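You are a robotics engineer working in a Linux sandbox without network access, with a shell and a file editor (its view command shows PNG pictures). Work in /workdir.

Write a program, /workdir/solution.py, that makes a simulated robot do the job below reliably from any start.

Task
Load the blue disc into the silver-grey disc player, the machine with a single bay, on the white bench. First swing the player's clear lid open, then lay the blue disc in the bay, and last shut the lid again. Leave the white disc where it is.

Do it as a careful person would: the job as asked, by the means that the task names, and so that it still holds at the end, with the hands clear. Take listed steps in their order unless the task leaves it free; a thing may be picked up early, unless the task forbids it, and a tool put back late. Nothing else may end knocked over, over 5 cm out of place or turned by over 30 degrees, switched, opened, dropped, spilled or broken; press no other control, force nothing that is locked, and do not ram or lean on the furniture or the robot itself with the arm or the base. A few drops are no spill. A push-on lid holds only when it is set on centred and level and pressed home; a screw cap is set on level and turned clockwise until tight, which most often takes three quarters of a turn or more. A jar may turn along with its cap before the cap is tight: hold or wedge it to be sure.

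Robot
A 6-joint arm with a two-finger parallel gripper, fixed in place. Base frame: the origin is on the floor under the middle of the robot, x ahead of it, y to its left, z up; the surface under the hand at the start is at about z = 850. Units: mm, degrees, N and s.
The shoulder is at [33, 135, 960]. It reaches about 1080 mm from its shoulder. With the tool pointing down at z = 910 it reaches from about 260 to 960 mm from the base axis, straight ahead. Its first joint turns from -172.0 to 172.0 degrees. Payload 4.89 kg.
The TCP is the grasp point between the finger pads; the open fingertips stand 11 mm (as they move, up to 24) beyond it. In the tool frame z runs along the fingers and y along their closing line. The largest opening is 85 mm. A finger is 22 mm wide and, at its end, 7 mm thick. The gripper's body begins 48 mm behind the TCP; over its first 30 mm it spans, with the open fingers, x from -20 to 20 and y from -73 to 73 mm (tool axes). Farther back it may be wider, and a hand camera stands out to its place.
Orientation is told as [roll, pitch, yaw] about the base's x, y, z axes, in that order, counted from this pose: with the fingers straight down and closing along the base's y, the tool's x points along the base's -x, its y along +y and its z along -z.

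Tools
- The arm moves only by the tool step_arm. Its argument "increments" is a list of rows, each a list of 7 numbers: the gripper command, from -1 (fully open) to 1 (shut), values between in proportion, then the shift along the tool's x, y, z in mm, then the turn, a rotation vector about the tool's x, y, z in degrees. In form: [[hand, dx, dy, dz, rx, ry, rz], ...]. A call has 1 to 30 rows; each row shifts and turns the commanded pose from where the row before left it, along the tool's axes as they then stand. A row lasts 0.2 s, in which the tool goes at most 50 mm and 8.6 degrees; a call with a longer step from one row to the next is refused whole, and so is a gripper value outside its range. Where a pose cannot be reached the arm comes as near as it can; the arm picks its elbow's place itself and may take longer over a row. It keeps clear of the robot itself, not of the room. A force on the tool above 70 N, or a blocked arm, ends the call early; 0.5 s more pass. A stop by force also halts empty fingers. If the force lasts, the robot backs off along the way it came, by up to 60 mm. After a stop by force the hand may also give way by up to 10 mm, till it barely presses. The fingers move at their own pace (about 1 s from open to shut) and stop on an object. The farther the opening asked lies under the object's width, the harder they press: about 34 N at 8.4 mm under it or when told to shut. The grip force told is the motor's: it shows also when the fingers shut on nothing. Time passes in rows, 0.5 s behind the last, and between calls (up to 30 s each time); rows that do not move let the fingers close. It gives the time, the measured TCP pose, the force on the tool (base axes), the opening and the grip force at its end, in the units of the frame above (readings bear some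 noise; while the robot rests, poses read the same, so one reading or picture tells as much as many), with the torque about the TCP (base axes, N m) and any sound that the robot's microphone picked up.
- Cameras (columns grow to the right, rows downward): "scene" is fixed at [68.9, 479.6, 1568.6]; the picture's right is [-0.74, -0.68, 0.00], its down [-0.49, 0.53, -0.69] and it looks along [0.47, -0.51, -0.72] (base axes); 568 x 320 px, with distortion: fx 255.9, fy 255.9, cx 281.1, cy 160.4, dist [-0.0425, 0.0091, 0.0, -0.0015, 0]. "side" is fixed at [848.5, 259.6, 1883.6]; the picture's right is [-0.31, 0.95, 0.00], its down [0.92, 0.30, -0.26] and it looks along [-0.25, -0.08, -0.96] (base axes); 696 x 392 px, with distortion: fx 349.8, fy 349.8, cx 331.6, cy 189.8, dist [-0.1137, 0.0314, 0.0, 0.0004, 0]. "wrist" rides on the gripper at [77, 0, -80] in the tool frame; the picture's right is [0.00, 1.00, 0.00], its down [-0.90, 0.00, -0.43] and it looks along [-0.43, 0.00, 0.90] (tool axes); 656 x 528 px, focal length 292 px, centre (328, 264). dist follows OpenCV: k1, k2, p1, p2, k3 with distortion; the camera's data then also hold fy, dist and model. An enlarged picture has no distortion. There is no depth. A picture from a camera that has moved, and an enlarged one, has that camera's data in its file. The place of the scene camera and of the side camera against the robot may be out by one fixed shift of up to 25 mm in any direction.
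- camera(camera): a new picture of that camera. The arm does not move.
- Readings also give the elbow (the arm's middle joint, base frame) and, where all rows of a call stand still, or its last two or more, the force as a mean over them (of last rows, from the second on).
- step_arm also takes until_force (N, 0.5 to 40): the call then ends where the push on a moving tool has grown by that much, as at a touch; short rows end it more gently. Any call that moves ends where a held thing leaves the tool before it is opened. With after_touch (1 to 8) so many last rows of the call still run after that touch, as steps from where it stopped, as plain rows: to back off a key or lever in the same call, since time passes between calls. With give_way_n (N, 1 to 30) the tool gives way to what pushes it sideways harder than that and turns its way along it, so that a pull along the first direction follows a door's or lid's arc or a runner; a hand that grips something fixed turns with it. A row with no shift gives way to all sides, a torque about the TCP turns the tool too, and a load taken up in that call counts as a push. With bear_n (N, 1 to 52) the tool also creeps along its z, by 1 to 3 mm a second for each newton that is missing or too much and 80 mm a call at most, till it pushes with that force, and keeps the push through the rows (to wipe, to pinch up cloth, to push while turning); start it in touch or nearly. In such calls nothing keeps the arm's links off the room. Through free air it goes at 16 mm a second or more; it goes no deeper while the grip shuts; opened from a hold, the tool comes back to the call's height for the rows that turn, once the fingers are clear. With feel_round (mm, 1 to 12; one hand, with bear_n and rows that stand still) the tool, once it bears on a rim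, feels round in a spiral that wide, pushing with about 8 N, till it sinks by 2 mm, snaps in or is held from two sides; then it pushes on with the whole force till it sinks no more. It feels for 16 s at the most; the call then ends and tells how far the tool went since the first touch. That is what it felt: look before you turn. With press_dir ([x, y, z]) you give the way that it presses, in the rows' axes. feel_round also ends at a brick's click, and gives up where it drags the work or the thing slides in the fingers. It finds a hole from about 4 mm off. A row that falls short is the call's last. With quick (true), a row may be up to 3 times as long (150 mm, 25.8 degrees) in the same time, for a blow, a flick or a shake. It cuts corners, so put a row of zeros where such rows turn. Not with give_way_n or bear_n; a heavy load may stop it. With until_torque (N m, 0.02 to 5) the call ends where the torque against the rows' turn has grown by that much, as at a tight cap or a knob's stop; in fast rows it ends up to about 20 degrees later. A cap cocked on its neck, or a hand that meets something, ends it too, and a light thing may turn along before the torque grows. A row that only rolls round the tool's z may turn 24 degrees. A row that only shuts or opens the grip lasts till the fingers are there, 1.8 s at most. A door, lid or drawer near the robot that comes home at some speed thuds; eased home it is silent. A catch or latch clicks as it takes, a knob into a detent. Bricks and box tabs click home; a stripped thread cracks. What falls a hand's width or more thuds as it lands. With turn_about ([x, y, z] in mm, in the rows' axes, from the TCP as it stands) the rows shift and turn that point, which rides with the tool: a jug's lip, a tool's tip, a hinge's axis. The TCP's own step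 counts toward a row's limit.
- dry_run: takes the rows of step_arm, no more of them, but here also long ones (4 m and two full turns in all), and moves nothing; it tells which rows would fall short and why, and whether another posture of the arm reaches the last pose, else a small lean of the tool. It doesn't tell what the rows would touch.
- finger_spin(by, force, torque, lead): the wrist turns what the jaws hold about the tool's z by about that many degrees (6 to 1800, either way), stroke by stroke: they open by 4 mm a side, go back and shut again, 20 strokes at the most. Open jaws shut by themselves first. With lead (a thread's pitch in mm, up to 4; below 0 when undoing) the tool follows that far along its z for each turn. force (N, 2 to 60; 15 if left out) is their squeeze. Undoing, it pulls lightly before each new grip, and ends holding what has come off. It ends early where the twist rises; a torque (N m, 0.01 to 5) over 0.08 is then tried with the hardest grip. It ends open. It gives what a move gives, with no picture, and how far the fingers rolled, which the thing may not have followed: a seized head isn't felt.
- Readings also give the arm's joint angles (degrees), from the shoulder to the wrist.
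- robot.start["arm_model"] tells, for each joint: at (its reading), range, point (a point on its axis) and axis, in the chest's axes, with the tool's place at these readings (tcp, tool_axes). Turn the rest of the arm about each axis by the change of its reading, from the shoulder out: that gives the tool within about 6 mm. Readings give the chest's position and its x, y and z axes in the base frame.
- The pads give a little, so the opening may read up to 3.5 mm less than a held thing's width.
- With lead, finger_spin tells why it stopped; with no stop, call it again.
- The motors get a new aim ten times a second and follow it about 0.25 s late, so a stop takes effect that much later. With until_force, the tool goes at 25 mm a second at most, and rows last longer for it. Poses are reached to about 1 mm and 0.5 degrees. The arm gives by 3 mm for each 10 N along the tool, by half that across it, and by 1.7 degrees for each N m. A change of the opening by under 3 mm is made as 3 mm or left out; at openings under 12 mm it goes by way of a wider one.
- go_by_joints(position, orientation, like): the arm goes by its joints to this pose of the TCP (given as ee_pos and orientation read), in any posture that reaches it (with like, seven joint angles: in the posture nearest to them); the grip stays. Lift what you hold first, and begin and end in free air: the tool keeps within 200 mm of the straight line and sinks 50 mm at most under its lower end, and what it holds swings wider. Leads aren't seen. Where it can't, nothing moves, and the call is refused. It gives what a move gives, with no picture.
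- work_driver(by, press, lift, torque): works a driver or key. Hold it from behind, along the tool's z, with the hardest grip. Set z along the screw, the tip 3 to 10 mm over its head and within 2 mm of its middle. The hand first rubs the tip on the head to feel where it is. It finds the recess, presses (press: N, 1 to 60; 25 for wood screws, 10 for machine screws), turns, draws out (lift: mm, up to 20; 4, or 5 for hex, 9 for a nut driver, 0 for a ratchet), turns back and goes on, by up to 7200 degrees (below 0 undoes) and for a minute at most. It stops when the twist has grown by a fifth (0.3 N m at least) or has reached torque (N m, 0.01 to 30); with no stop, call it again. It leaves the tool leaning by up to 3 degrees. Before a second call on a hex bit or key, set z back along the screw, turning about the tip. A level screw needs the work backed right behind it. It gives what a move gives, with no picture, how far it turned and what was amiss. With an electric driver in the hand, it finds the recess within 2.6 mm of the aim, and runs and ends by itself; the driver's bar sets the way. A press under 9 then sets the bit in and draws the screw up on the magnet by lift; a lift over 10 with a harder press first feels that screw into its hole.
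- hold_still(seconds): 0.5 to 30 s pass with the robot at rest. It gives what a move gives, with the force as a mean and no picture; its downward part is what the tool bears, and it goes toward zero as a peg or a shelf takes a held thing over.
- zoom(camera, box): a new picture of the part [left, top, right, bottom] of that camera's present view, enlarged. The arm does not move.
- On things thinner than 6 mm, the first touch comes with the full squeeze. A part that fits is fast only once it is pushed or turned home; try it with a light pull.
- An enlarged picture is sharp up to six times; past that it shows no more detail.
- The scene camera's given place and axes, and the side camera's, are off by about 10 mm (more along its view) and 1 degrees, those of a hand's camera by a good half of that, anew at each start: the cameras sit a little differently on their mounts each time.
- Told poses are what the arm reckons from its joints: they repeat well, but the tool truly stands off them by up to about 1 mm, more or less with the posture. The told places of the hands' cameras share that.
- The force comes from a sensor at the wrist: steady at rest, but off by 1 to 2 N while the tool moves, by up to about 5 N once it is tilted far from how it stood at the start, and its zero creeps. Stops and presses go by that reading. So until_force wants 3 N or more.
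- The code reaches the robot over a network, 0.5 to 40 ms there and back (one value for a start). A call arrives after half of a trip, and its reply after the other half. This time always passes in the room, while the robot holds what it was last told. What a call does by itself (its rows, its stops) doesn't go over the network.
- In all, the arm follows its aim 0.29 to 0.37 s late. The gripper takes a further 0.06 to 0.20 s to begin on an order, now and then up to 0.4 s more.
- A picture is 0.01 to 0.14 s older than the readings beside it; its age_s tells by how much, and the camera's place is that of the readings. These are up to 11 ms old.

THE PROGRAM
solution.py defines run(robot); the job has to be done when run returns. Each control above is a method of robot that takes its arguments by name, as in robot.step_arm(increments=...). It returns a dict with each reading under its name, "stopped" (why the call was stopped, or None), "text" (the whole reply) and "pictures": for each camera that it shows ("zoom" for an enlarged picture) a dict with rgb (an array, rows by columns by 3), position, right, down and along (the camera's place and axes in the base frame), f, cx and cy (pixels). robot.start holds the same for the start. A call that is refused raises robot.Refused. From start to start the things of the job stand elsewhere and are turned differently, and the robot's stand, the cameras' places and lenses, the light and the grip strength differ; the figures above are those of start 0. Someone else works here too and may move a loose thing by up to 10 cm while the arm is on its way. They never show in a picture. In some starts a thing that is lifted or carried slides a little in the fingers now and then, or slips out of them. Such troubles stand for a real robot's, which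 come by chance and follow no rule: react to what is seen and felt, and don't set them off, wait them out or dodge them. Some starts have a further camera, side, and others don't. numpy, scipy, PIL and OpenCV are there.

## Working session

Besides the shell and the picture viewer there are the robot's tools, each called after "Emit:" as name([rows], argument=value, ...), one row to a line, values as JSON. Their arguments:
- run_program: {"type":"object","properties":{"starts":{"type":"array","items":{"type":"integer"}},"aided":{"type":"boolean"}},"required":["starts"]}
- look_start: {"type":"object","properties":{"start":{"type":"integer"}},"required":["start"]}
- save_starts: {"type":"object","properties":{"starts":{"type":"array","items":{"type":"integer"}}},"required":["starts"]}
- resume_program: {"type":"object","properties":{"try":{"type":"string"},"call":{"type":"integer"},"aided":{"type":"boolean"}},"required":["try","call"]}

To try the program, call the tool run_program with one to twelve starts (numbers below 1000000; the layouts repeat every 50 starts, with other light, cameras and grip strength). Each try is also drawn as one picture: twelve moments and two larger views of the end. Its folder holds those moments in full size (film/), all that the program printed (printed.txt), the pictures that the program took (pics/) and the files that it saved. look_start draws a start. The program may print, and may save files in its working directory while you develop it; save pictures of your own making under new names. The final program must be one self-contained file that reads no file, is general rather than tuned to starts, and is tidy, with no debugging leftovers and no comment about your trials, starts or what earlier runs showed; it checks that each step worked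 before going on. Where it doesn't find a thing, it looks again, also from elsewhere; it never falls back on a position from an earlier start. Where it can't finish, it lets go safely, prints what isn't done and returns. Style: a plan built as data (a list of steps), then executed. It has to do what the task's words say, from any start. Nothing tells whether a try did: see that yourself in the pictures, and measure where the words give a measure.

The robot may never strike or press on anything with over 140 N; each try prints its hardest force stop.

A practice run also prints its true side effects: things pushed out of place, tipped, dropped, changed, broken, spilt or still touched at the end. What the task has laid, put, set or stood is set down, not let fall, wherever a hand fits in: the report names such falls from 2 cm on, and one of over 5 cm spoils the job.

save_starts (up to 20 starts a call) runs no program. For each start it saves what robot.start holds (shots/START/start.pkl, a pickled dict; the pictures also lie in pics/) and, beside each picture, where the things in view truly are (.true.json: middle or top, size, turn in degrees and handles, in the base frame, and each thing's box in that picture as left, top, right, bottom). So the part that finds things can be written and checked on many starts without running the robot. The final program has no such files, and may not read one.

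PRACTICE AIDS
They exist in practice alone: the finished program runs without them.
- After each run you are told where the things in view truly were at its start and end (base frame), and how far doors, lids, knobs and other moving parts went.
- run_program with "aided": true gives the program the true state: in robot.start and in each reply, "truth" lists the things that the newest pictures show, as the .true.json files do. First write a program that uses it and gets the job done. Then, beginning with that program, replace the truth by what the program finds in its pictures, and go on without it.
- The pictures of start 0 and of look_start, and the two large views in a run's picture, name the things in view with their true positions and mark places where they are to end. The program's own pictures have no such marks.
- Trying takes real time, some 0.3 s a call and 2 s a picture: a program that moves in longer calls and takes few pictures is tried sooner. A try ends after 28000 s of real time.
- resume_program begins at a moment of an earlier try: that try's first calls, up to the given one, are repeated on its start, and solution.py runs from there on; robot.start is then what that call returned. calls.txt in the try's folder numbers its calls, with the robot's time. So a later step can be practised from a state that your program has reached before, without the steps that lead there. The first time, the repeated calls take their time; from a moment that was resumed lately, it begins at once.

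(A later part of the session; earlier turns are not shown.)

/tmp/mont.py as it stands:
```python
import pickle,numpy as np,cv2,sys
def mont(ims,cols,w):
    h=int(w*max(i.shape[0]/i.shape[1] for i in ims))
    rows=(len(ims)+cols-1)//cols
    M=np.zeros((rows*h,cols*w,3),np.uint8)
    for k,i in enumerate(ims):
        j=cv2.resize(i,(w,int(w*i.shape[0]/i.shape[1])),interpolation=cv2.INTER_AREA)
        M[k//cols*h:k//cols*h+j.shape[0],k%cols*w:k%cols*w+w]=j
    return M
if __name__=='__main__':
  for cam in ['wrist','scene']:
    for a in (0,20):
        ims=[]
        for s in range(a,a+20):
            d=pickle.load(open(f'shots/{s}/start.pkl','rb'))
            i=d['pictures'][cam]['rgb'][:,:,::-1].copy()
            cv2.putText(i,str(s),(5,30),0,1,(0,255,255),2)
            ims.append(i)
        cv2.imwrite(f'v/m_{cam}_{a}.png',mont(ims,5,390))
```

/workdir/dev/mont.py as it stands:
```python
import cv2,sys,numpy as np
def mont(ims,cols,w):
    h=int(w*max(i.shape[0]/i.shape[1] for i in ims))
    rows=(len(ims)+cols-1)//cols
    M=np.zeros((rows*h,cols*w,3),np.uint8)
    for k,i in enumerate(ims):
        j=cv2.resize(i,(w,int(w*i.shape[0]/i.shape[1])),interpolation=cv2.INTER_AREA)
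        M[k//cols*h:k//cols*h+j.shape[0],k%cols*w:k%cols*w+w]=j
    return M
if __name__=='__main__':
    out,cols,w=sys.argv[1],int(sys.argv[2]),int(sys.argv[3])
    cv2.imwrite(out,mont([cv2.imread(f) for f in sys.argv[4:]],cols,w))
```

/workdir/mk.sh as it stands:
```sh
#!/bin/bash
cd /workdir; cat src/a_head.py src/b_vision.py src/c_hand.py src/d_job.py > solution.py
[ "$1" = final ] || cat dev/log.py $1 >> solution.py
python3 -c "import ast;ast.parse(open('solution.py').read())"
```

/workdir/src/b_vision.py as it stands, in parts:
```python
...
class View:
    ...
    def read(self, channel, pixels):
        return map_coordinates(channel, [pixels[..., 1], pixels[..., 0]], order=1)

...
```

```bash
cd /workdir && cat src/d_job.py; cat dev/log.py dev/drop.py dev/ld.py dev/wv.py dev/sum.py
```

```text
# ---------------------------------------------------------------- the job

# Camera stations for a search, as (bearing, distance from the base axis, height, lean).
LOOKOUTS = [(10, 400, 1380, 22), (-25, 400, 1380, 15), (10, 330, 1380, 0), (45, 400, 1380, 15),
            (-10, 480, 1300, 30), (-60, 400, 1380, 15)]
# Views of the disc that true up the camera, as (turn of the hand, height, shift to the left).
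CALIBRATION_VIEWS = [(0, 300, 0), (90, 280, 0), (90, 160, 0), (0, 160, 90), (0, 160, -90),
                     (-90, 160, 0), (-90, 280, 0)]
# Stretch of the edge, to the right of the robot, where the arm can take the disc with a level hand.
PINCH_STRETCH = (330.0, 620.0)
EDGE_MARGIN = 16.0
PINCH_HEADING = 22.0
PINCH_DEPTH = 30.0
# The disc goes in over the bay's front right corner, where the hand has the most room.
LAY_HEADING = 47.0
CARRY_PITCH = 28.0
CLEARANCE = 14.0
SEAT_HEIGHT = 9.0


class Job:
    def __init__(self, robot):
        self.hand = Hand(robot)
        self.mount = np.zeros(6)
        self.player = self.edge = self.disc = None
        self.lid_angle = None
        self.depth = None

    # ---- looking

    def look(self, place, forward, lean, opening=WIDE):
        axes = upright(forward, lean)
        self.hand.move((place - axes @ CAMERA_AT, axes), opening=opening)
        return self.hand.picture(self.mount)

    def look_round(self):
        for towards, distance, height, lean in LOOKOUTS:
            yield self.look(at_height(distance * bearing(towards), height), bearing(towards), lean)

    def look_at_player(self):
        """Measure the player and its lid from close by, and return the view."""
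        for shift in (0, -40, 40, 0):
            station = self.player.world([10 + shift, -180, 272])
            view = self.look(station, self.player.back, 22)
            seen = find_player(view, self.player)
            if seen is not None:
                moved = np.linalg.norm(seen.world([0, 0, 272]) - self.player.world([0, 0, 272]))
                self.player = seen
                self.lid_angle = find_lid_angle(view, seen)
                if moved < 25 and self.lid_angle is not None:
                    return view
        raise Setback("the player and its lid can't be made out")

    def look_at_disc(self):
        """Measure the disc from close by, searching for it if it isn't where it was last."""
        def close_view():
            if self.disc.on_bench:
                station = self.disc.centre - 40 * self.player.back + 240 * UP
                return self.look(station, self.player.back, 2, opening=0)
            return self.look_at_player()

        def wide_views():
            for u in (0, 200, -150):
                yield self.look(self.player.world([u, -340, 380]), self.player.back, 4)
            yield self.look_at_player()
            yield from self.look_round()

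        for _ in range(4):
            seen = find_disc(close_view())
            if seen is None:
                seen = next(filter(None, map(find_disc, wide_views())), None)
                if seen is None:
                    break
            elif seen.on_bench == self.disc.on_bench:
                self.disc = seen
                return
            self.disc = seen
        raise Setback("the blue disc isn't to be seen")

    def confirm_disc(self):
        """Check from where the hand is that the disc still lies where it was measured."""
        fit = fit_flat_disc(self.hand.picture(self.mount), self.disc.centre)
        if fit.quality < 0.25 or np.linalg.norm(fit.values[:2] - self.disc.centre[:2]) > 5:
            raise Setback("the disc is no longer where it was")

    # ---- states

    def disc_in_bay(self):
        u, v, height = self.player.local(self.disc.centre)
        return inside(BAY, u, v, 4 - DISC_RADIUS) and 0 < height < 18 and self.disc.tilt < 16

    def disc_seated(self):
        offset = self.player.local(self.disc.centre) - SEAT_HEIGHT * UP
        return np.linalg.norm(offset) < 5 and self.disc.tilt < 3

    def holding_disc(self):
        return self.depth is not None and 0.5 < self.hand.gap < 4

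    # ---- steps

    def find_things(self):
        self.player = self.disc = None
        for view in self.look_round():
            self.player = self.player or find_player(view)
            self.disc = self.disc or find_disc(view, slack=0.1)
            if self.player and self.disc:
                return
        raise Setback("the %s isn't to be seen" % ("blue disc" if self.player else "player"))

    def true_up_camera(self):
        outward = unit(level(self.disc.centre))
        sightings = []
        for spin, height, aside in CALIBRATION_VIEWS:
            place = self.disc.centre + height * UP + aside * np.cross(UP, outward)
            self.hand.move((place, upright(turn(UP, spin) @ outward)), opening=WIDE)
            view = self.hand.picture(self.mount)
            seen = find_disc(view, slack=0.1)
            if seen is not None:
                sightings.append((view, fit_flat_disc(view, seen.centre)))
        if len(sightings) < len(CALIBRATION_VIEWS) - 1:
            raise Setback("the disc went out of sight")
        mount, misfit_left = fit_mount(sightings)
        if misfit_left > 0.8:
            raise Setback("the views of the disc don't agree")
        self.mount = mount

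    def find_edge(self):
        self.look_at_player()
        start = Frame(at_height(self.player.world([50, BODY[2] - 30, 0]), BENCH_Z), self.player.yaw)
        for inset in (140, 60, 220):
            view = self.look(start.world([0, -inset, 400]), start.back, -16)
            self.edge = find_bench_edge(view, start)
            if self.edge is not None:
                return
        raise Setback("the bench's front edge isn't to be seen")

    def swing_lid(self, angles):
        """Take the lid by the sides of its tab and lead it round the hinge through `angles`."""
        def at_tab(angle, short=0.0, above=0.0):
            axes = upright(self.player.back, 50 - 0.08 * angle)
            tip = self.player.world(on_lid(angle, 0, TAB_RADIUS)) + above * UP
            return tip - axes[:, 2] * (fingertip(TAB_WIDTH) + short), axes

        hand = self.hand
        hand.move(at_tab(angles[0], 60, 20), at_tab(angles[0], 30), opening=TAB_WIDTH + 20)
        hand.move(at_tab(angles[0]), step=8, guard=6)
        hand.grip(TAB_WIDTH - 5)
        if not TAB_WIDTH - 3 < hand.gap < TAB_WIDTH + 4:
            raise Setback("the fingers missed the lid's tab")
        hand.travel([at_tab(angle) for angle in angles[1:]], guard=15)
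        hand.grip(TAB_WIDTH + 20)
        hand.move(hand.shifted(-70 * hand.aim[1][:, 2]))
        self.look_at_player()

    def open_lid(self):
        self.look_at_player()
        if self.lid_angle < 88:
            self.swing_lid(np.r_[np.arange(self.lid_angle, LID_OPEN - 2, 4), LID_OPEN])
        if self.lid_angle < 88:
            raise Setback("the lid isn't open")

    def slide_disc(self, spot, shift):
        """Press on the disc at `spot` with the shut fingertips and slide it along by `shift`."""
        hand = self.hand
        hand.move((spot + UP * (fingertip(0) + 10), upright(self.player.back)), opening=0)
        if not hand.touch(-18 * UP):
            raise Setback("the fingers didn't meet the disc")
        self.confirm_disc()
        hand.move(hand.shifted(-3.3 * UP), hand.shifted(shift - 3.3 * UP), step=6)
        hand.move(hand.shifted(25 * UP))
        self.disc = Disc(self.disc.centre + shift, UP)

    def bring_disc_to_edge(self):
        edge = self.edge
        robot_u, player_u = edge.local([0, 0, 0])[0], edge.local(self.player.origin)[0]
        low = np.clip(player_u - 50, *(robot_u + np.array(PINCH_STRETCH)))
        high = np.clip(player_u + 190, *(robot_u + np.array(PINCH_STRETCH)))
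        for _ in range(8):
            self.look_at_disc()
            if self.disc_in_bay():
                return
            if not self.disc.on_bench:
                raise Setback("the disc doesn't lie flat on the bench")
            u, v, _ = edge.local(self.disc.centre)
            if not low - 20 < u < high + 20:
                shift = (np.clip(u, low, high) - u) * edge.right
            elif abs(v - EDGE_MARGIN) > 6:
                shift = (EDGE_MARGIN - v) * edge.back
            else:
                return
            self.slide_disc(self.disc.centre + 25 * edge.back, shift)
        raise Setback("the disc doesn't follow the fingers")

    def pick_up_disc(self):
        if self.disc_in_bay():
            return
        hand, heading = self.hand, self.edge.heading(PINCH_HEADING)
        inset = self.edge.local(self.disc.centre)[1]
        depth = min(PINCH_DEPTH, DISC_RADIUS - (inset + 10) / np.cos(np.radians(PINCH_HEADING)))
        grasp = self.disc.centre - heading * (DISC_RADIUS - depth + fingertip(0)) - 0.3 * UP
        hand.move((grasp - 30 * heading + 190 * UP, sideways(heading, 80)),
                  (grasp - 55 * heading + 100 * UP, sideways(heading, 30)), opening=25)
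        self.confirm_disc()
        hand.move((grasp - 55 * heading, sideways(heading, 0)))
        hand.move((grasp, sideways(heading, 0)), step=8, guard=5)
        hand.grip(0)
        self.depth = depth
        if not self.holding_disc():
            raise Setback("the fingers shut on nothing")

    def holding(self, far_rim, heading, pitch=CARRY_PITCH):
        """The tool pose that puts the far rim of the held disc at this point."""
        axes = sideways(heading, pitch)
        return far_rim - axes[:, 2] * (2 * DISC_RADIUS - self.depth + fingertip(0)), axes

    def before_player(self):
        """Where the held disc's far rim is over the free bench just ahead of the player."""
        return at_height(self.player.world([-20, BODY[2] - 42, 0]), BENCH_Z + CLEARANCE)

    def lay_down(self, far_rim, heading):
        """Set the far rim down, loosen, lower the near rim on the lower finger and slip it out."""
        def resting(tilt, pitch, opening, drawn):
            near_rim = far_rim - 2 * DISC_RADIUS * sideways(heading, tilt)[:, 2]
            axes = sideways(heading, pitch)
            return near_rim + axes @ [0, opening / 2, self.depth - drawn - fingertip(opening)], axes

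        hand = self.hand
        hand.travel([self.holding(far_rim, heading)], step=5, guard=4)
        if hand.aim[0][2] > self.holding(far_rim, heading)[0][2] + 8 or not self.holding_disc():
            raise Setback("the disc didn't come down where it should")
        hand.move(resting(CARRY_PITCH, CARRY_PITCH, 13, 0), opening=15)
        hand.grip(15)
        hand.move(resting(24, 40, 15, 4), step=5, swing=3, guard=5)
        hand.move(resting(24, 40, 20, 4), opening=22)
        hand.move(resting(19, 45, 22, 10), resting(13, 50, 22, 12), step=3, swing=3, guard=5)
        hand.move(hand.shifted(-22 * hand.aim[1][:, 2] - 2 * heading), step=3)
        hand.move(hand.shifted(-50 * hand.aim[1][:, 2]), step=20)
        self.depth = None

    def lay_disc_in_bay(self):
        if self.disc_in_bay():
            return
        hand, heading = self.hand, self.player.heading(LAY_HEADING)
        picked = self.edge.heading(PINCH_HEADING)
        start = self.disc.centre + DISC_RADIUS * picked + CLEARANCE * UP
        goal = self.player.origin + 57 * heading + UP
        over_wall = DECK_Z + WALL_HEIGHT + CLEARANCE
        hand.move(self.holding(start, picked, 3), self.holding(start, picked),
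                  self.holding(self.before_player(), heading), step=30, swing=6)
        self.disc = Disc(at_height(self.before_player() - 53 * heading, BENCH_Z), UP)
        hand.move(self.holding(at_height(self.before_player(), over_wall), heading),
                  self.holding(at_height(goal, over_wall), heading),
                  self.holding(goal + 12 * UP, heading), step=30)
        self.lay_down(goal, heading)
        self.disc = Disc(self.player.world([0, 0, SEAT_HEIGHT]), UP)

    def seat_disc(self):
        """Slide the disc, with a finger on each side of its hole, till it drops onto the spindle."""
        hand = self.hand
        for _ in range(5):
            self.look_at_disc()
            if self.disc_seated():
                return
            if not self.disc_in_bay():
                raise Setback("the disc isn't in the bay")
            over_hole = at_height(self.disc.centre, DECK_Z + WALL_HEIGHT + fingertip(24))
            axes = upright(self.player.back)
            hand.move((over_hole + 60 * UP, axes), (over_hole, axes), opening=24, step=30)
            if hand.touch(-20 * UP):
                to_spindle = level(self.player.origin - self.disc.centre)
                hand.move(hand.shifted(-1.5 * UP), hand.shifted(to_spindle - 1.5 * UP), step=2)
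            hand.move(hand.shifted(50 * UP))
        raise Setback("the disc doesn't settle on the spindle")

    def shut_lid(self):
        self.look_at_player()
        for home in (-1.0, -1.6):
            self.hand.sounds = ""
            self.swing_lid(np.r_[np.arange(self.lid_angle, 3, -4), min(self.lid_angle, 1.5), home])
            if "click" in self.hand.sounds:
                break
        if self.lid_angle > 0:
            raise Setback("the lid isn't shut")

    def check_result(self):
        self.look_at_disc()
        if not self.disc_seated():
            raise Setback("the disc isn't on the spindle")

    def let_go(self):
        """Leave the hand empty and in free air, with a held disc set down on the bench."""
        hand = self.hand
        if self.holding_disc():
            heading, spot = self.player.heading(LAY_HEADING), self.before_player()
            over_wall = DECK_Z + WALL_HEIGHT + CLEARANCE
            hand.travel([hand.shifted(40 * UP), self.holding(at_height(spot, over_wall), heading),
                         self.holding(spot, heading)], step=30)
            try:
                self.lay_down(at_height(spot, BENCH_Z + 1), heading)
            except Setback:
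                hand.grip(22)
        elif TAB_WIDTH - 8 < hand.gap < TAB_WIDTH + 8:
            hand.grip(TAB_WIDTH + 20)
        self.depth = None
        hand.withdraw()


# ---------------------------------------------------------------- the plan

Step = namedtuple("Step", "name action tries take_up_at")

PLAN = [
    Step("find the player and the blue disc", Job.find_things, 2, Job.find_things),
    Step("true up the hand camera", Job.true_up_camera, 4, Job.find_things),
    Step("find the bench's edge", Job.find_edge, 3, Job.find_things),
    Step("open the lid", Job.open_lid, 4, Job.open_lid),
    Step("slide the disc over the edge", Job.bring_disc_to_edge, 6, Job.open_lid),
    Step("pick up the disc", Job.pick_up_disc, 5, Job.bring_disc_to_edge),
    Step("lay the disc in the bay", Job.lay_disc_in_bay, 6, Job.open_lid),
    Step("seat the disc on the spindle", Job.seat_disc, 4, Job.open_lid),
    Step("shut the lid", Job.shut_lid, 4, Job.shut_lid),
    Step("check that the disc is in place", Job.check_result, 2, Job.open_lid),
]


def run(robot):
    job = Job(robot)
    actions = [step.action for step in PLAN]
    setbacks = Counter()
    index = 0
    while index < len(PLAN):
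        step = PLAN[index]
        try:
            step.action(job)
            index += 1
        except (Setback, robot.Refused) as reason:
            print(f"Could not {step.name}: {reason}")
            job.let_go()
            setbacks[step.name] += 1
            if setbacks[step.name] >= step.tries:
                print("Not done: " + "; ".join(s.name for s in PLAN[index:]))
                return
            index = actions.index(step.take_up_at)
    print("The blue disc is in the player and the lid is shut.")


# ================= dev logging (not part of the final program)
import pickle as _pk
_S={'n':0,'T':{}}
_U=np.array([1,-1,0])/2**.5; _V=np.array([1,1,0])/2**.5
def _b(p): p=np.asarray(p,float); return np.round([p@_U,p@_V,p[2]],1)
def _picture(self,mount):
    self.note(self.robot.step_arm(increments=[self.row()]))
    d=self.robot.camera(camera="wrist"); p=dict(d["pictures"]["wrist"])
    _S['T']={t['name']:t for t in d.get('truth') or []}
    p.update(truth=d.get('truth'),tp=self.tcp[0],tR=self.tcp[1],gap=self.gap,mount=mount)
    ok,jp=cv2.imencode('.png',p['rgb']); q=dict(p); q['rgb']=jp
    _S['n']+=1; _pk.dump(q,open('w%03d.pkl'%_S['n'],'wb'))
    return View(p,self.tcp,self.gap,mount)
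Hand.picture=_picture
_LOG=[]
def _wrap(name,after):
    f=getattr(Job,name)
    def g(self,*a,**k):
        r=f(self,*a,**k); after(self); return r
    g.__name__=name; setattr(Job,name,g)
def _lp(j):
    T=_S['T']; s='w%d lid %s'%(_S['n'],j.lid_angle)
    if 'player bay' in T: s+=' (%s) err %s'%(T.get('player lid',{}).get('now'),_b(j.player.origin-T['player bay']['top'])[:2])
    _LOG.append(s)
def _ld(j):
    T=_S['T']; s='w%d disc %s tilt %.1f'%(_S['n'],j.player.local(j.disc.centre).round(1),j.disc.tilt)
    if 'master disc' in T: s+=' err %s'%_b(j.disc.centre-T['master disc']['centre'])
    _LOG.append(s)
    if not j.disc.on_bench and not j.disc_seated(): print(s)
_wrap('look_at_player',_lp); _wrap('look_at_disc',_ld)
_wrap('true_up_camera',lambda j:_LOG.append('mount %s'%j.mount.round(1)))
_wrap('find_edge',lambda j:_LOG.append('edge %.1f %.1f'%(j.player.local(j.edge.origin)[1],j.edge.yaw)))
PLAN=[s._replace(action=getattr(Job,s.action.__name__),take_up_at=getattr(Job,s.take_up_at.__name__)) for s in PLAN]
_lg=Job.let_go
def _let_go(j):
    _LOG.append('SETBACK t=%s tcp %s gap %s'%(j.hand.reply['time_s'],_b(j.hand.tcp[0]),j.hand.gap))
    print('   t',j.hand.reply['time_s'],'tcp',j.player and j.player.local(j.hand.tcp[0]).round()); _lg(j)
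Job.let_go=_let_go
_run=run
def run(robot):
    try: _run(robot)
    finally: open('log.txt','w').write('\n'.join(_LOG)+'\n')

# ================= dev: deliberate drops to exercise the recovery
_D={'left':DROPS if 'DROPS' in globals() else 4,'at':None,'rng':None}
_tr=Hand.travel
def _travel(self,poses,step=45,swing=8,guard=None):
    if _D['at'] is None: return _tr(self,poses,step,swing,guard)
    rows=self.rows_through(poses,step,swing)
    if _D['at']>=len(rows):
        _D['at']-=len(rows); return _tr(self,poses,step,swing,guard)
    k=_D['at']; _D['at']=None; rows=rows[:k+2]
    for r in rows[k:]: r[0]=-1.
    self.note(self.robot.step_arm(increments=rows+[[-0.2,0,0,0,0,0,0]]*2))
    self.grip(0); self.aim=self.tcp
    t=None
    for c in ('wrist','scene','side'):
        try: t=t or {x['name']:x for x in self.robot.camera(camera=c).get('truth') or []}.get('master disc')
        except Exception: pass
    j=_D['job']
    print('DROP',_D['k'],t and (j.player.local(t['centre']).round(),t['tilt']),'gap',self.gap)
    return 'dropped'
Hand.travel=_travel
_lay=Job.lay_disc_in_bay
def lay_disc_in_bay(j):
    _D['job']=j
    if _D['rng'] is None: _D['rng']=np.random.default_rng(int(j.mount[0]*1000)%10000+SEED)
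    if _D['left']>0 and not j.disc_in_bay():
        _D['left']-=1; _D['arm']=True
    _lay(j)
_mv=Hand.move
def _move(self,*poses,**kw):
    if _D.get('arm') and len(poses)==3 and kw=={'step':30}:
        _D['arm']=False; _D['k']=_D['at']=int(_D['rng'].integers(*KRANGE))
    _mv(self,*poses,**kw)
Hand.move=_move
PLAN=[s._replace(action=lay_disc_in_bay,tries=12) if s.action is _lay else s for s in PLAN]
import sys,glob,pickle,time,os
exec(open('/workdir/src/a_head.py').read()+open('/workdir/src/b_vision.py').read())
np.set_printoptions(suppress=True,linewidth=200,precision=2)
U=np.array([1,-1,0])/2**.5; V=np.array([1,1,0])/2**.5
def toB(p): p=np.asarray(p,float); return np.array([p@U,p@V,p[2]])
def W(d,n,mount=None):
    p=pickle.load(open('/workdir/runs/%s/w%03d.pkl'%(d,n) if not isinstance(n,str) else n,'rb')); p['rgb']=cv2.imdecode(p['rgb'],1)
    v=View(p,(p['tp'],p['tR']),p['gap'],p['mount'] if mount is None else mount); v.T={t['name']:t for t in p['truth'] or []}; v.p=p
    return v
import sys,pickle,cv2
sys.path.insert(0,'/workdir/dev')
from mont import mont
d,cols,w=sys.argv[1],int(sys.argv[2]),int(sys.argv[3])
ims=[]
for a in sys.argv[4:]:
    dd=d
    if ':' in a: dd,a=a.split(':')
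    p=pickle.load(open('/workdir/runs/%s/w%03d.pkl'%(dd,int(a)),'rb')); im=cv2.imdecode(p['rgb'],1)[:,:,::-1].copy()
    cv2.putText(im,dd[4:]+':'+a,(5,515),0,0.8,(0,255,255),2); ims.append(im)
cv2.imwrite('/workdir/v/a.png',mont(ims,cols,w))
exec(open('/workdir/dev/ld.py').read())
import re
for d in sorted(sum((glob.glob('/workdir/runs/'+a+'_start*') for a in sys.argv[1:]),[]),key=lambda s:int(s.split('start')[1])):
    L=open(d+'/log.txt').read().splitlines()
    pe=[np.array(re.search(r'err \[(.*)\]',l).group(1).split(),float) for l in L if ' lid ' in l and 'err' in l]
    de=[np.array(re.search(r'err \[(.*)\]',l).group(1).split(),float) for l in L if ' disc ' in l and 'err' in l]
    hist={}
    for f in sorted(glob.glob(d+'/w*.pkl')):
        p=pickle.load(open(f,'rb'))
        for t in p['truth'] or []:
            if t['name'] in('master disc','blank disc','player bay'):
                c=toB(t.get('centre',t.get('top')))[:2]; h=hist.setdefault(t['name'],[])
                if not h or np.linalg.norm(h[-1][1]-c)>3: h.append((int(f[-7:-4]),c.round().astype(int)))
    print(os.path.basename(d),'P',np.abs(pe).max(0) if pe else '','D',np.abs(de).max(0) if de else '',[l for l in L if l.startswith('edge')],'|',' '.join('%s:%s'%(k[:2],','.join('%d%s'%(n,c) for n,c in h[:4])) for k,h in hist.items() if len(h)>1))
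```

```bash
cd /workdir && ls runs/ | tail -20; ls runs/016_start22 runs/016_start23; cat runs/016_start22/log.txt | tail -20; cat runs/016_start22/printed.txt
```

```text
014_start8
014_start9
015_start10
015_start11
015_start12
015_start13
015_start14
015_start15
015_start16
015_start17
015_start18
015_start19
015_start20
015_start21
016_start22
016_start23
016_start24
016_start25
016_start26
016_start27
runs/016_start22:
calls.txt
film
film.png
log.txt
pics
printed.txt
solution.py
w001.pkl
w002.pkl
w003.pkl
w004.pkl
w005.pkl
w006.pkl
w007.pkl
w008.pkl
w009.pkl
w010.pkl
w011.pkl
w012.pkl
w013.pkl
w014.pkl
w015.pkl
w016.pkl
w017.pkl
w018.pkl
w019.pkl
w020.pkl
w021.pkl
w022.pkl
w023.pkl
w024.pkl
w025.pkl
w026.pkl
w027.pkl
w028.pkl
w029.pkl
w030.pkl
w031.pkl
w032.pkl
w033.pkl
w034.pkl
w035.pkl
w036.pkl
w037.pkl
w038.pkl
w039.pkl
w040.pkl
w041.pkl
w042.pkl

runs/016_start23:
calls.txt
film
film.png
log.txt
pics
printed.txt
solution.py
w001.pkl
w002.pkl
w003.pkl
w004.pkl
w005.pkl
w006.pkl
w007.pkl
w008.pkl
w009.pkl
w010.pkl
w011.pkl
w012.pkl
w013.pkl
w014.pkl
w015.pkl
w016.pkl
w017.pkl
w018.pkl
w019.pkl
w020.pkl
w021.pkl
w022.pkl
w023.pkl
w024.pkl
w025.pkl
w026.pkl
w027.pkl
w028.pkl
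w029.pkl
w030.pkl
w031.pkl
w032.pkl
w033.pkl
w034.pkl
w035.pkl
w036.pkl
w037.pkl
w038.pkl
w039.pkl
w040.pkl
w041.pkl
w042.pkl
w043.pkl
w044.pkl
w045.pkl
w046.pkl
w047.pkl
mount [ 1.4  5.4 13.8 -0.4 -0.1 -0.3]
w9 lid 0.0 (-0.0) err [-0.4  0.7]
edge -441.1 -44.8
w11 lid 0.0 (-0.0) err [-0.5  0.7]
w12 lid 95.75 (95.9) err [-0.3  0.7]
w13 disc [ -77.4 -296.5  -58.8] tilt 0.0 err [0.1 0.3 0.2]
w15 disc [ -24.9 -295.   -58.8] tilt 0.0 err [0.2 0.5 0.2]
w17 disc [ -20.5 -411.1  -58.8] tilt 0.0 err [-0.7  0.4  0.2]
w19 disc [ -19.9 -422.7  -58.8] tilt 0.0 err [-0.   0.1  0.2]
SETBACK t=118.1 tcp [ 394.6  563.3 1001.3] gap 0.0
w21 lid 96.0 (95.9) err [-0.4  0.6]
w26 lid 95.75 (95.9) err [-0.5  0.5]
SETBACK t=158.3 tcp [ 478.1  -48.9 1313.2] gap 85.1
w32 lid 96.0 (95.9) err [-0.3  0.6]
w37 lid 96.25 (95.9) err [-0.7  0.7]
SETBACK t=198.5 tcp [ 478.1  -49.1 1313.7] gap 85.1
DROP 4 (array([ -89., -249.,  -59.]), 180) gap 0.0
Could not lay the disc in the bay: dropped
   t 118.1 tcp [  45. -173.   91.]
Could not slide the disc over the edge: the arm fell short of its aim
   t 158.3 tcp [ 127. -785.  403.]
Could not slide the disc over the edge: the arm fell short of its aim
   t 198.5 tcp [ 128. -785.  404.]
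Not done: slide the disc over the edge; pick up the disc; lay the disc in the bay; seat the disc on the spindle; shut the lid; check that the disc is in place
```

View /workdir/start0/pics/000_scene.png

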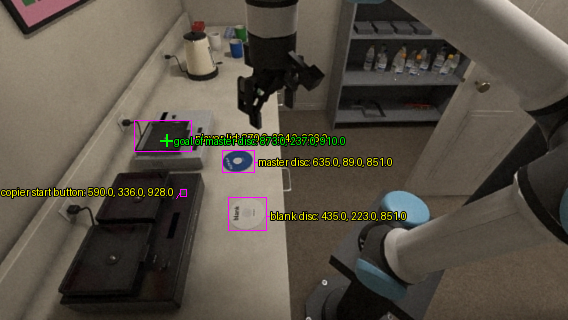

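```bash
cd /workdir && python3 dev/wv.py 016_start22 3 520 21 22 23 016_start25:24 016_start26:24 016_start23:27 016_start23:28 016_start23:29 016_start23:30; cat runs/016_start2{3,5,6}/log.txt | grep -n -A3 SETBACK | head -60
```

```text
9:SETBACK t=105.5 tcp [ 501.7  504.  1001.9] gap 0.0
10-w19 lid 95.5 (94.9) err [0.2 0.5]
11-w20 disc [  75.6 -283.2  -58.8] tilt 0.0 err [0.2 0.4 0.2]
12-w22 disc [  78.6 -413.9  -58.8] tilt 0.0 err [ 0.8 -0.2  0.2]
--
14:SETBACK t=155.8 tcp [ 498.3  533.5 1001.2] gap 0.0
15-w26 lid 95.0 (94.9) err [0.3 0.5]
16-w31 lid 95.25 (94.9) err [0.4 0.2]
17:SETBACK t=195.0 tcp [ 477.2  -60.1 1312.7] gap 85.1
18-w37 lid 96.0 (94.9) err [0.3 0.4]
19-w42 lid 96.0 (94.9) err [0.2 0.3]
20:SETBACK t=235.1 tcp [ 478.2  -58.5 1315.1] gap 85.1
21-mount [ 2.   1.6  8.5  0.5 -0.1 -0.1]
22-w9 lid 0.0 (-0.0) err [-0.1  0.7]
23-edge -440.3 -44.9
--
30:SETBACK t=118.7 tcp [ 442.4  642.1 1002.3] gap 0.0
31-w21 lid 96.5 (95.8) err [-0.1  0.7]
32-w26 lid 96.25 (95.8) err [0.  0.8]
33:SETBACK t=162.0 tcp [ 479.2  -49.  1315.2] gap 84.8
34-w32 lid 95.75 (95.8) err [-0.2  0.8]
35-w37 lid 96.0 (95.8) err [-0.2  0.8]
36:SETBACK t=203.8 tcp [ 477.1  -45.6 1312.9] gap 84.8
37-mount [ 2.1  1.9 -9.6 -0.7  0.   0.1]
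38-w9 lid 0.0 (-0.0) err [-0.5  0.1]
39-edge -439.7 -44.8
--
45:SETBACK t=111.4 tcp [ 443.1  590.3 1001.9] gap 0.0
46-w19 lid 94.75 (94.5) err [-0.5  0.3]
47-w24 lid 94.5 (94.5) err [-0.3 -0.1]
48:SETBACK t=151.2 tcp [ 479.7  -74.4 1316.2] gap 85.2
49-w30 lid 94.5 (94.5) err [-0.5  0.1]
50-w35 lid 95.0 (94.5) err [-0.7  0.4]
51:SETBACK t=195.0 tcp [ 479.4  -73.3 1318.5] gap 85.2
```

View /workdir/v/a.png

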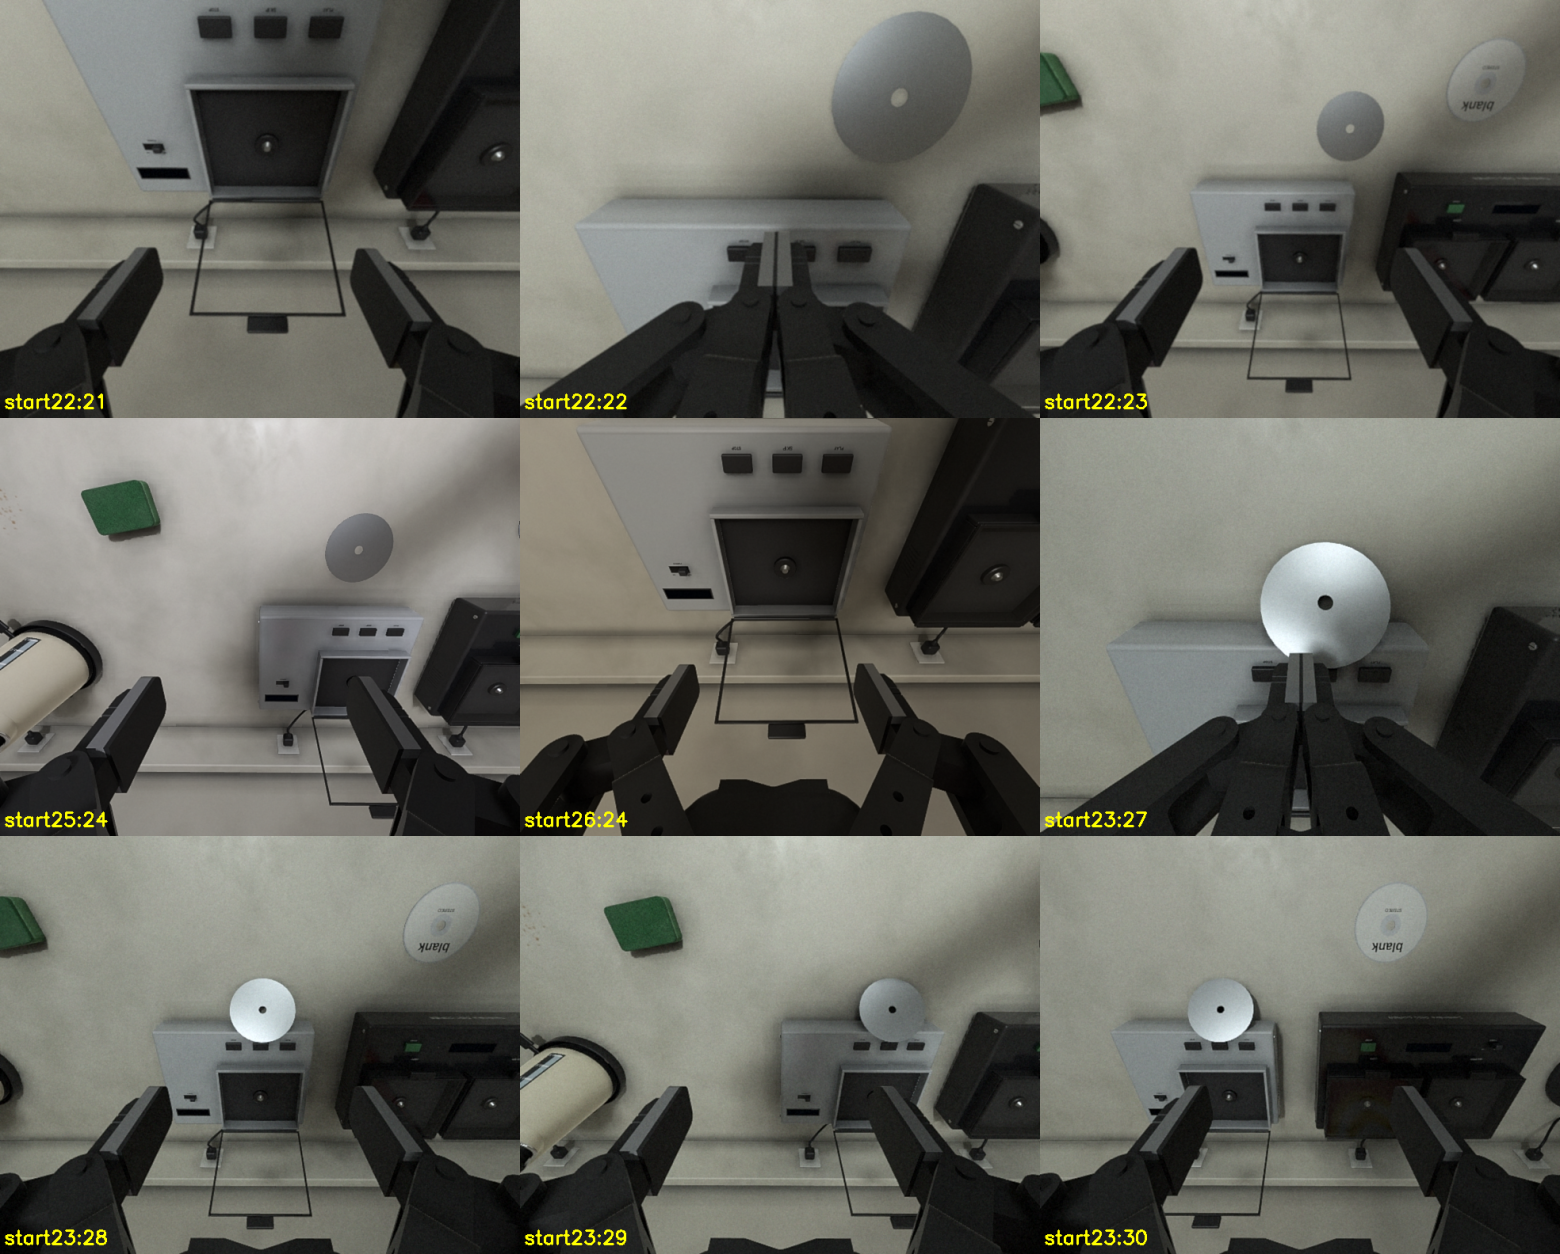

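```bash
cd /workdir && python3 - <<'E'
p='src/d_job.py'; s=open(p).read()
s=s.replace("""            (-10, 480, 1300, 30), (-60, 400, 1380, 15)]""","""            (-10, 480, 1300, 30)]""")
open(p,'w').write(s)
E
./mk.sh
```

```text
(no output)
```

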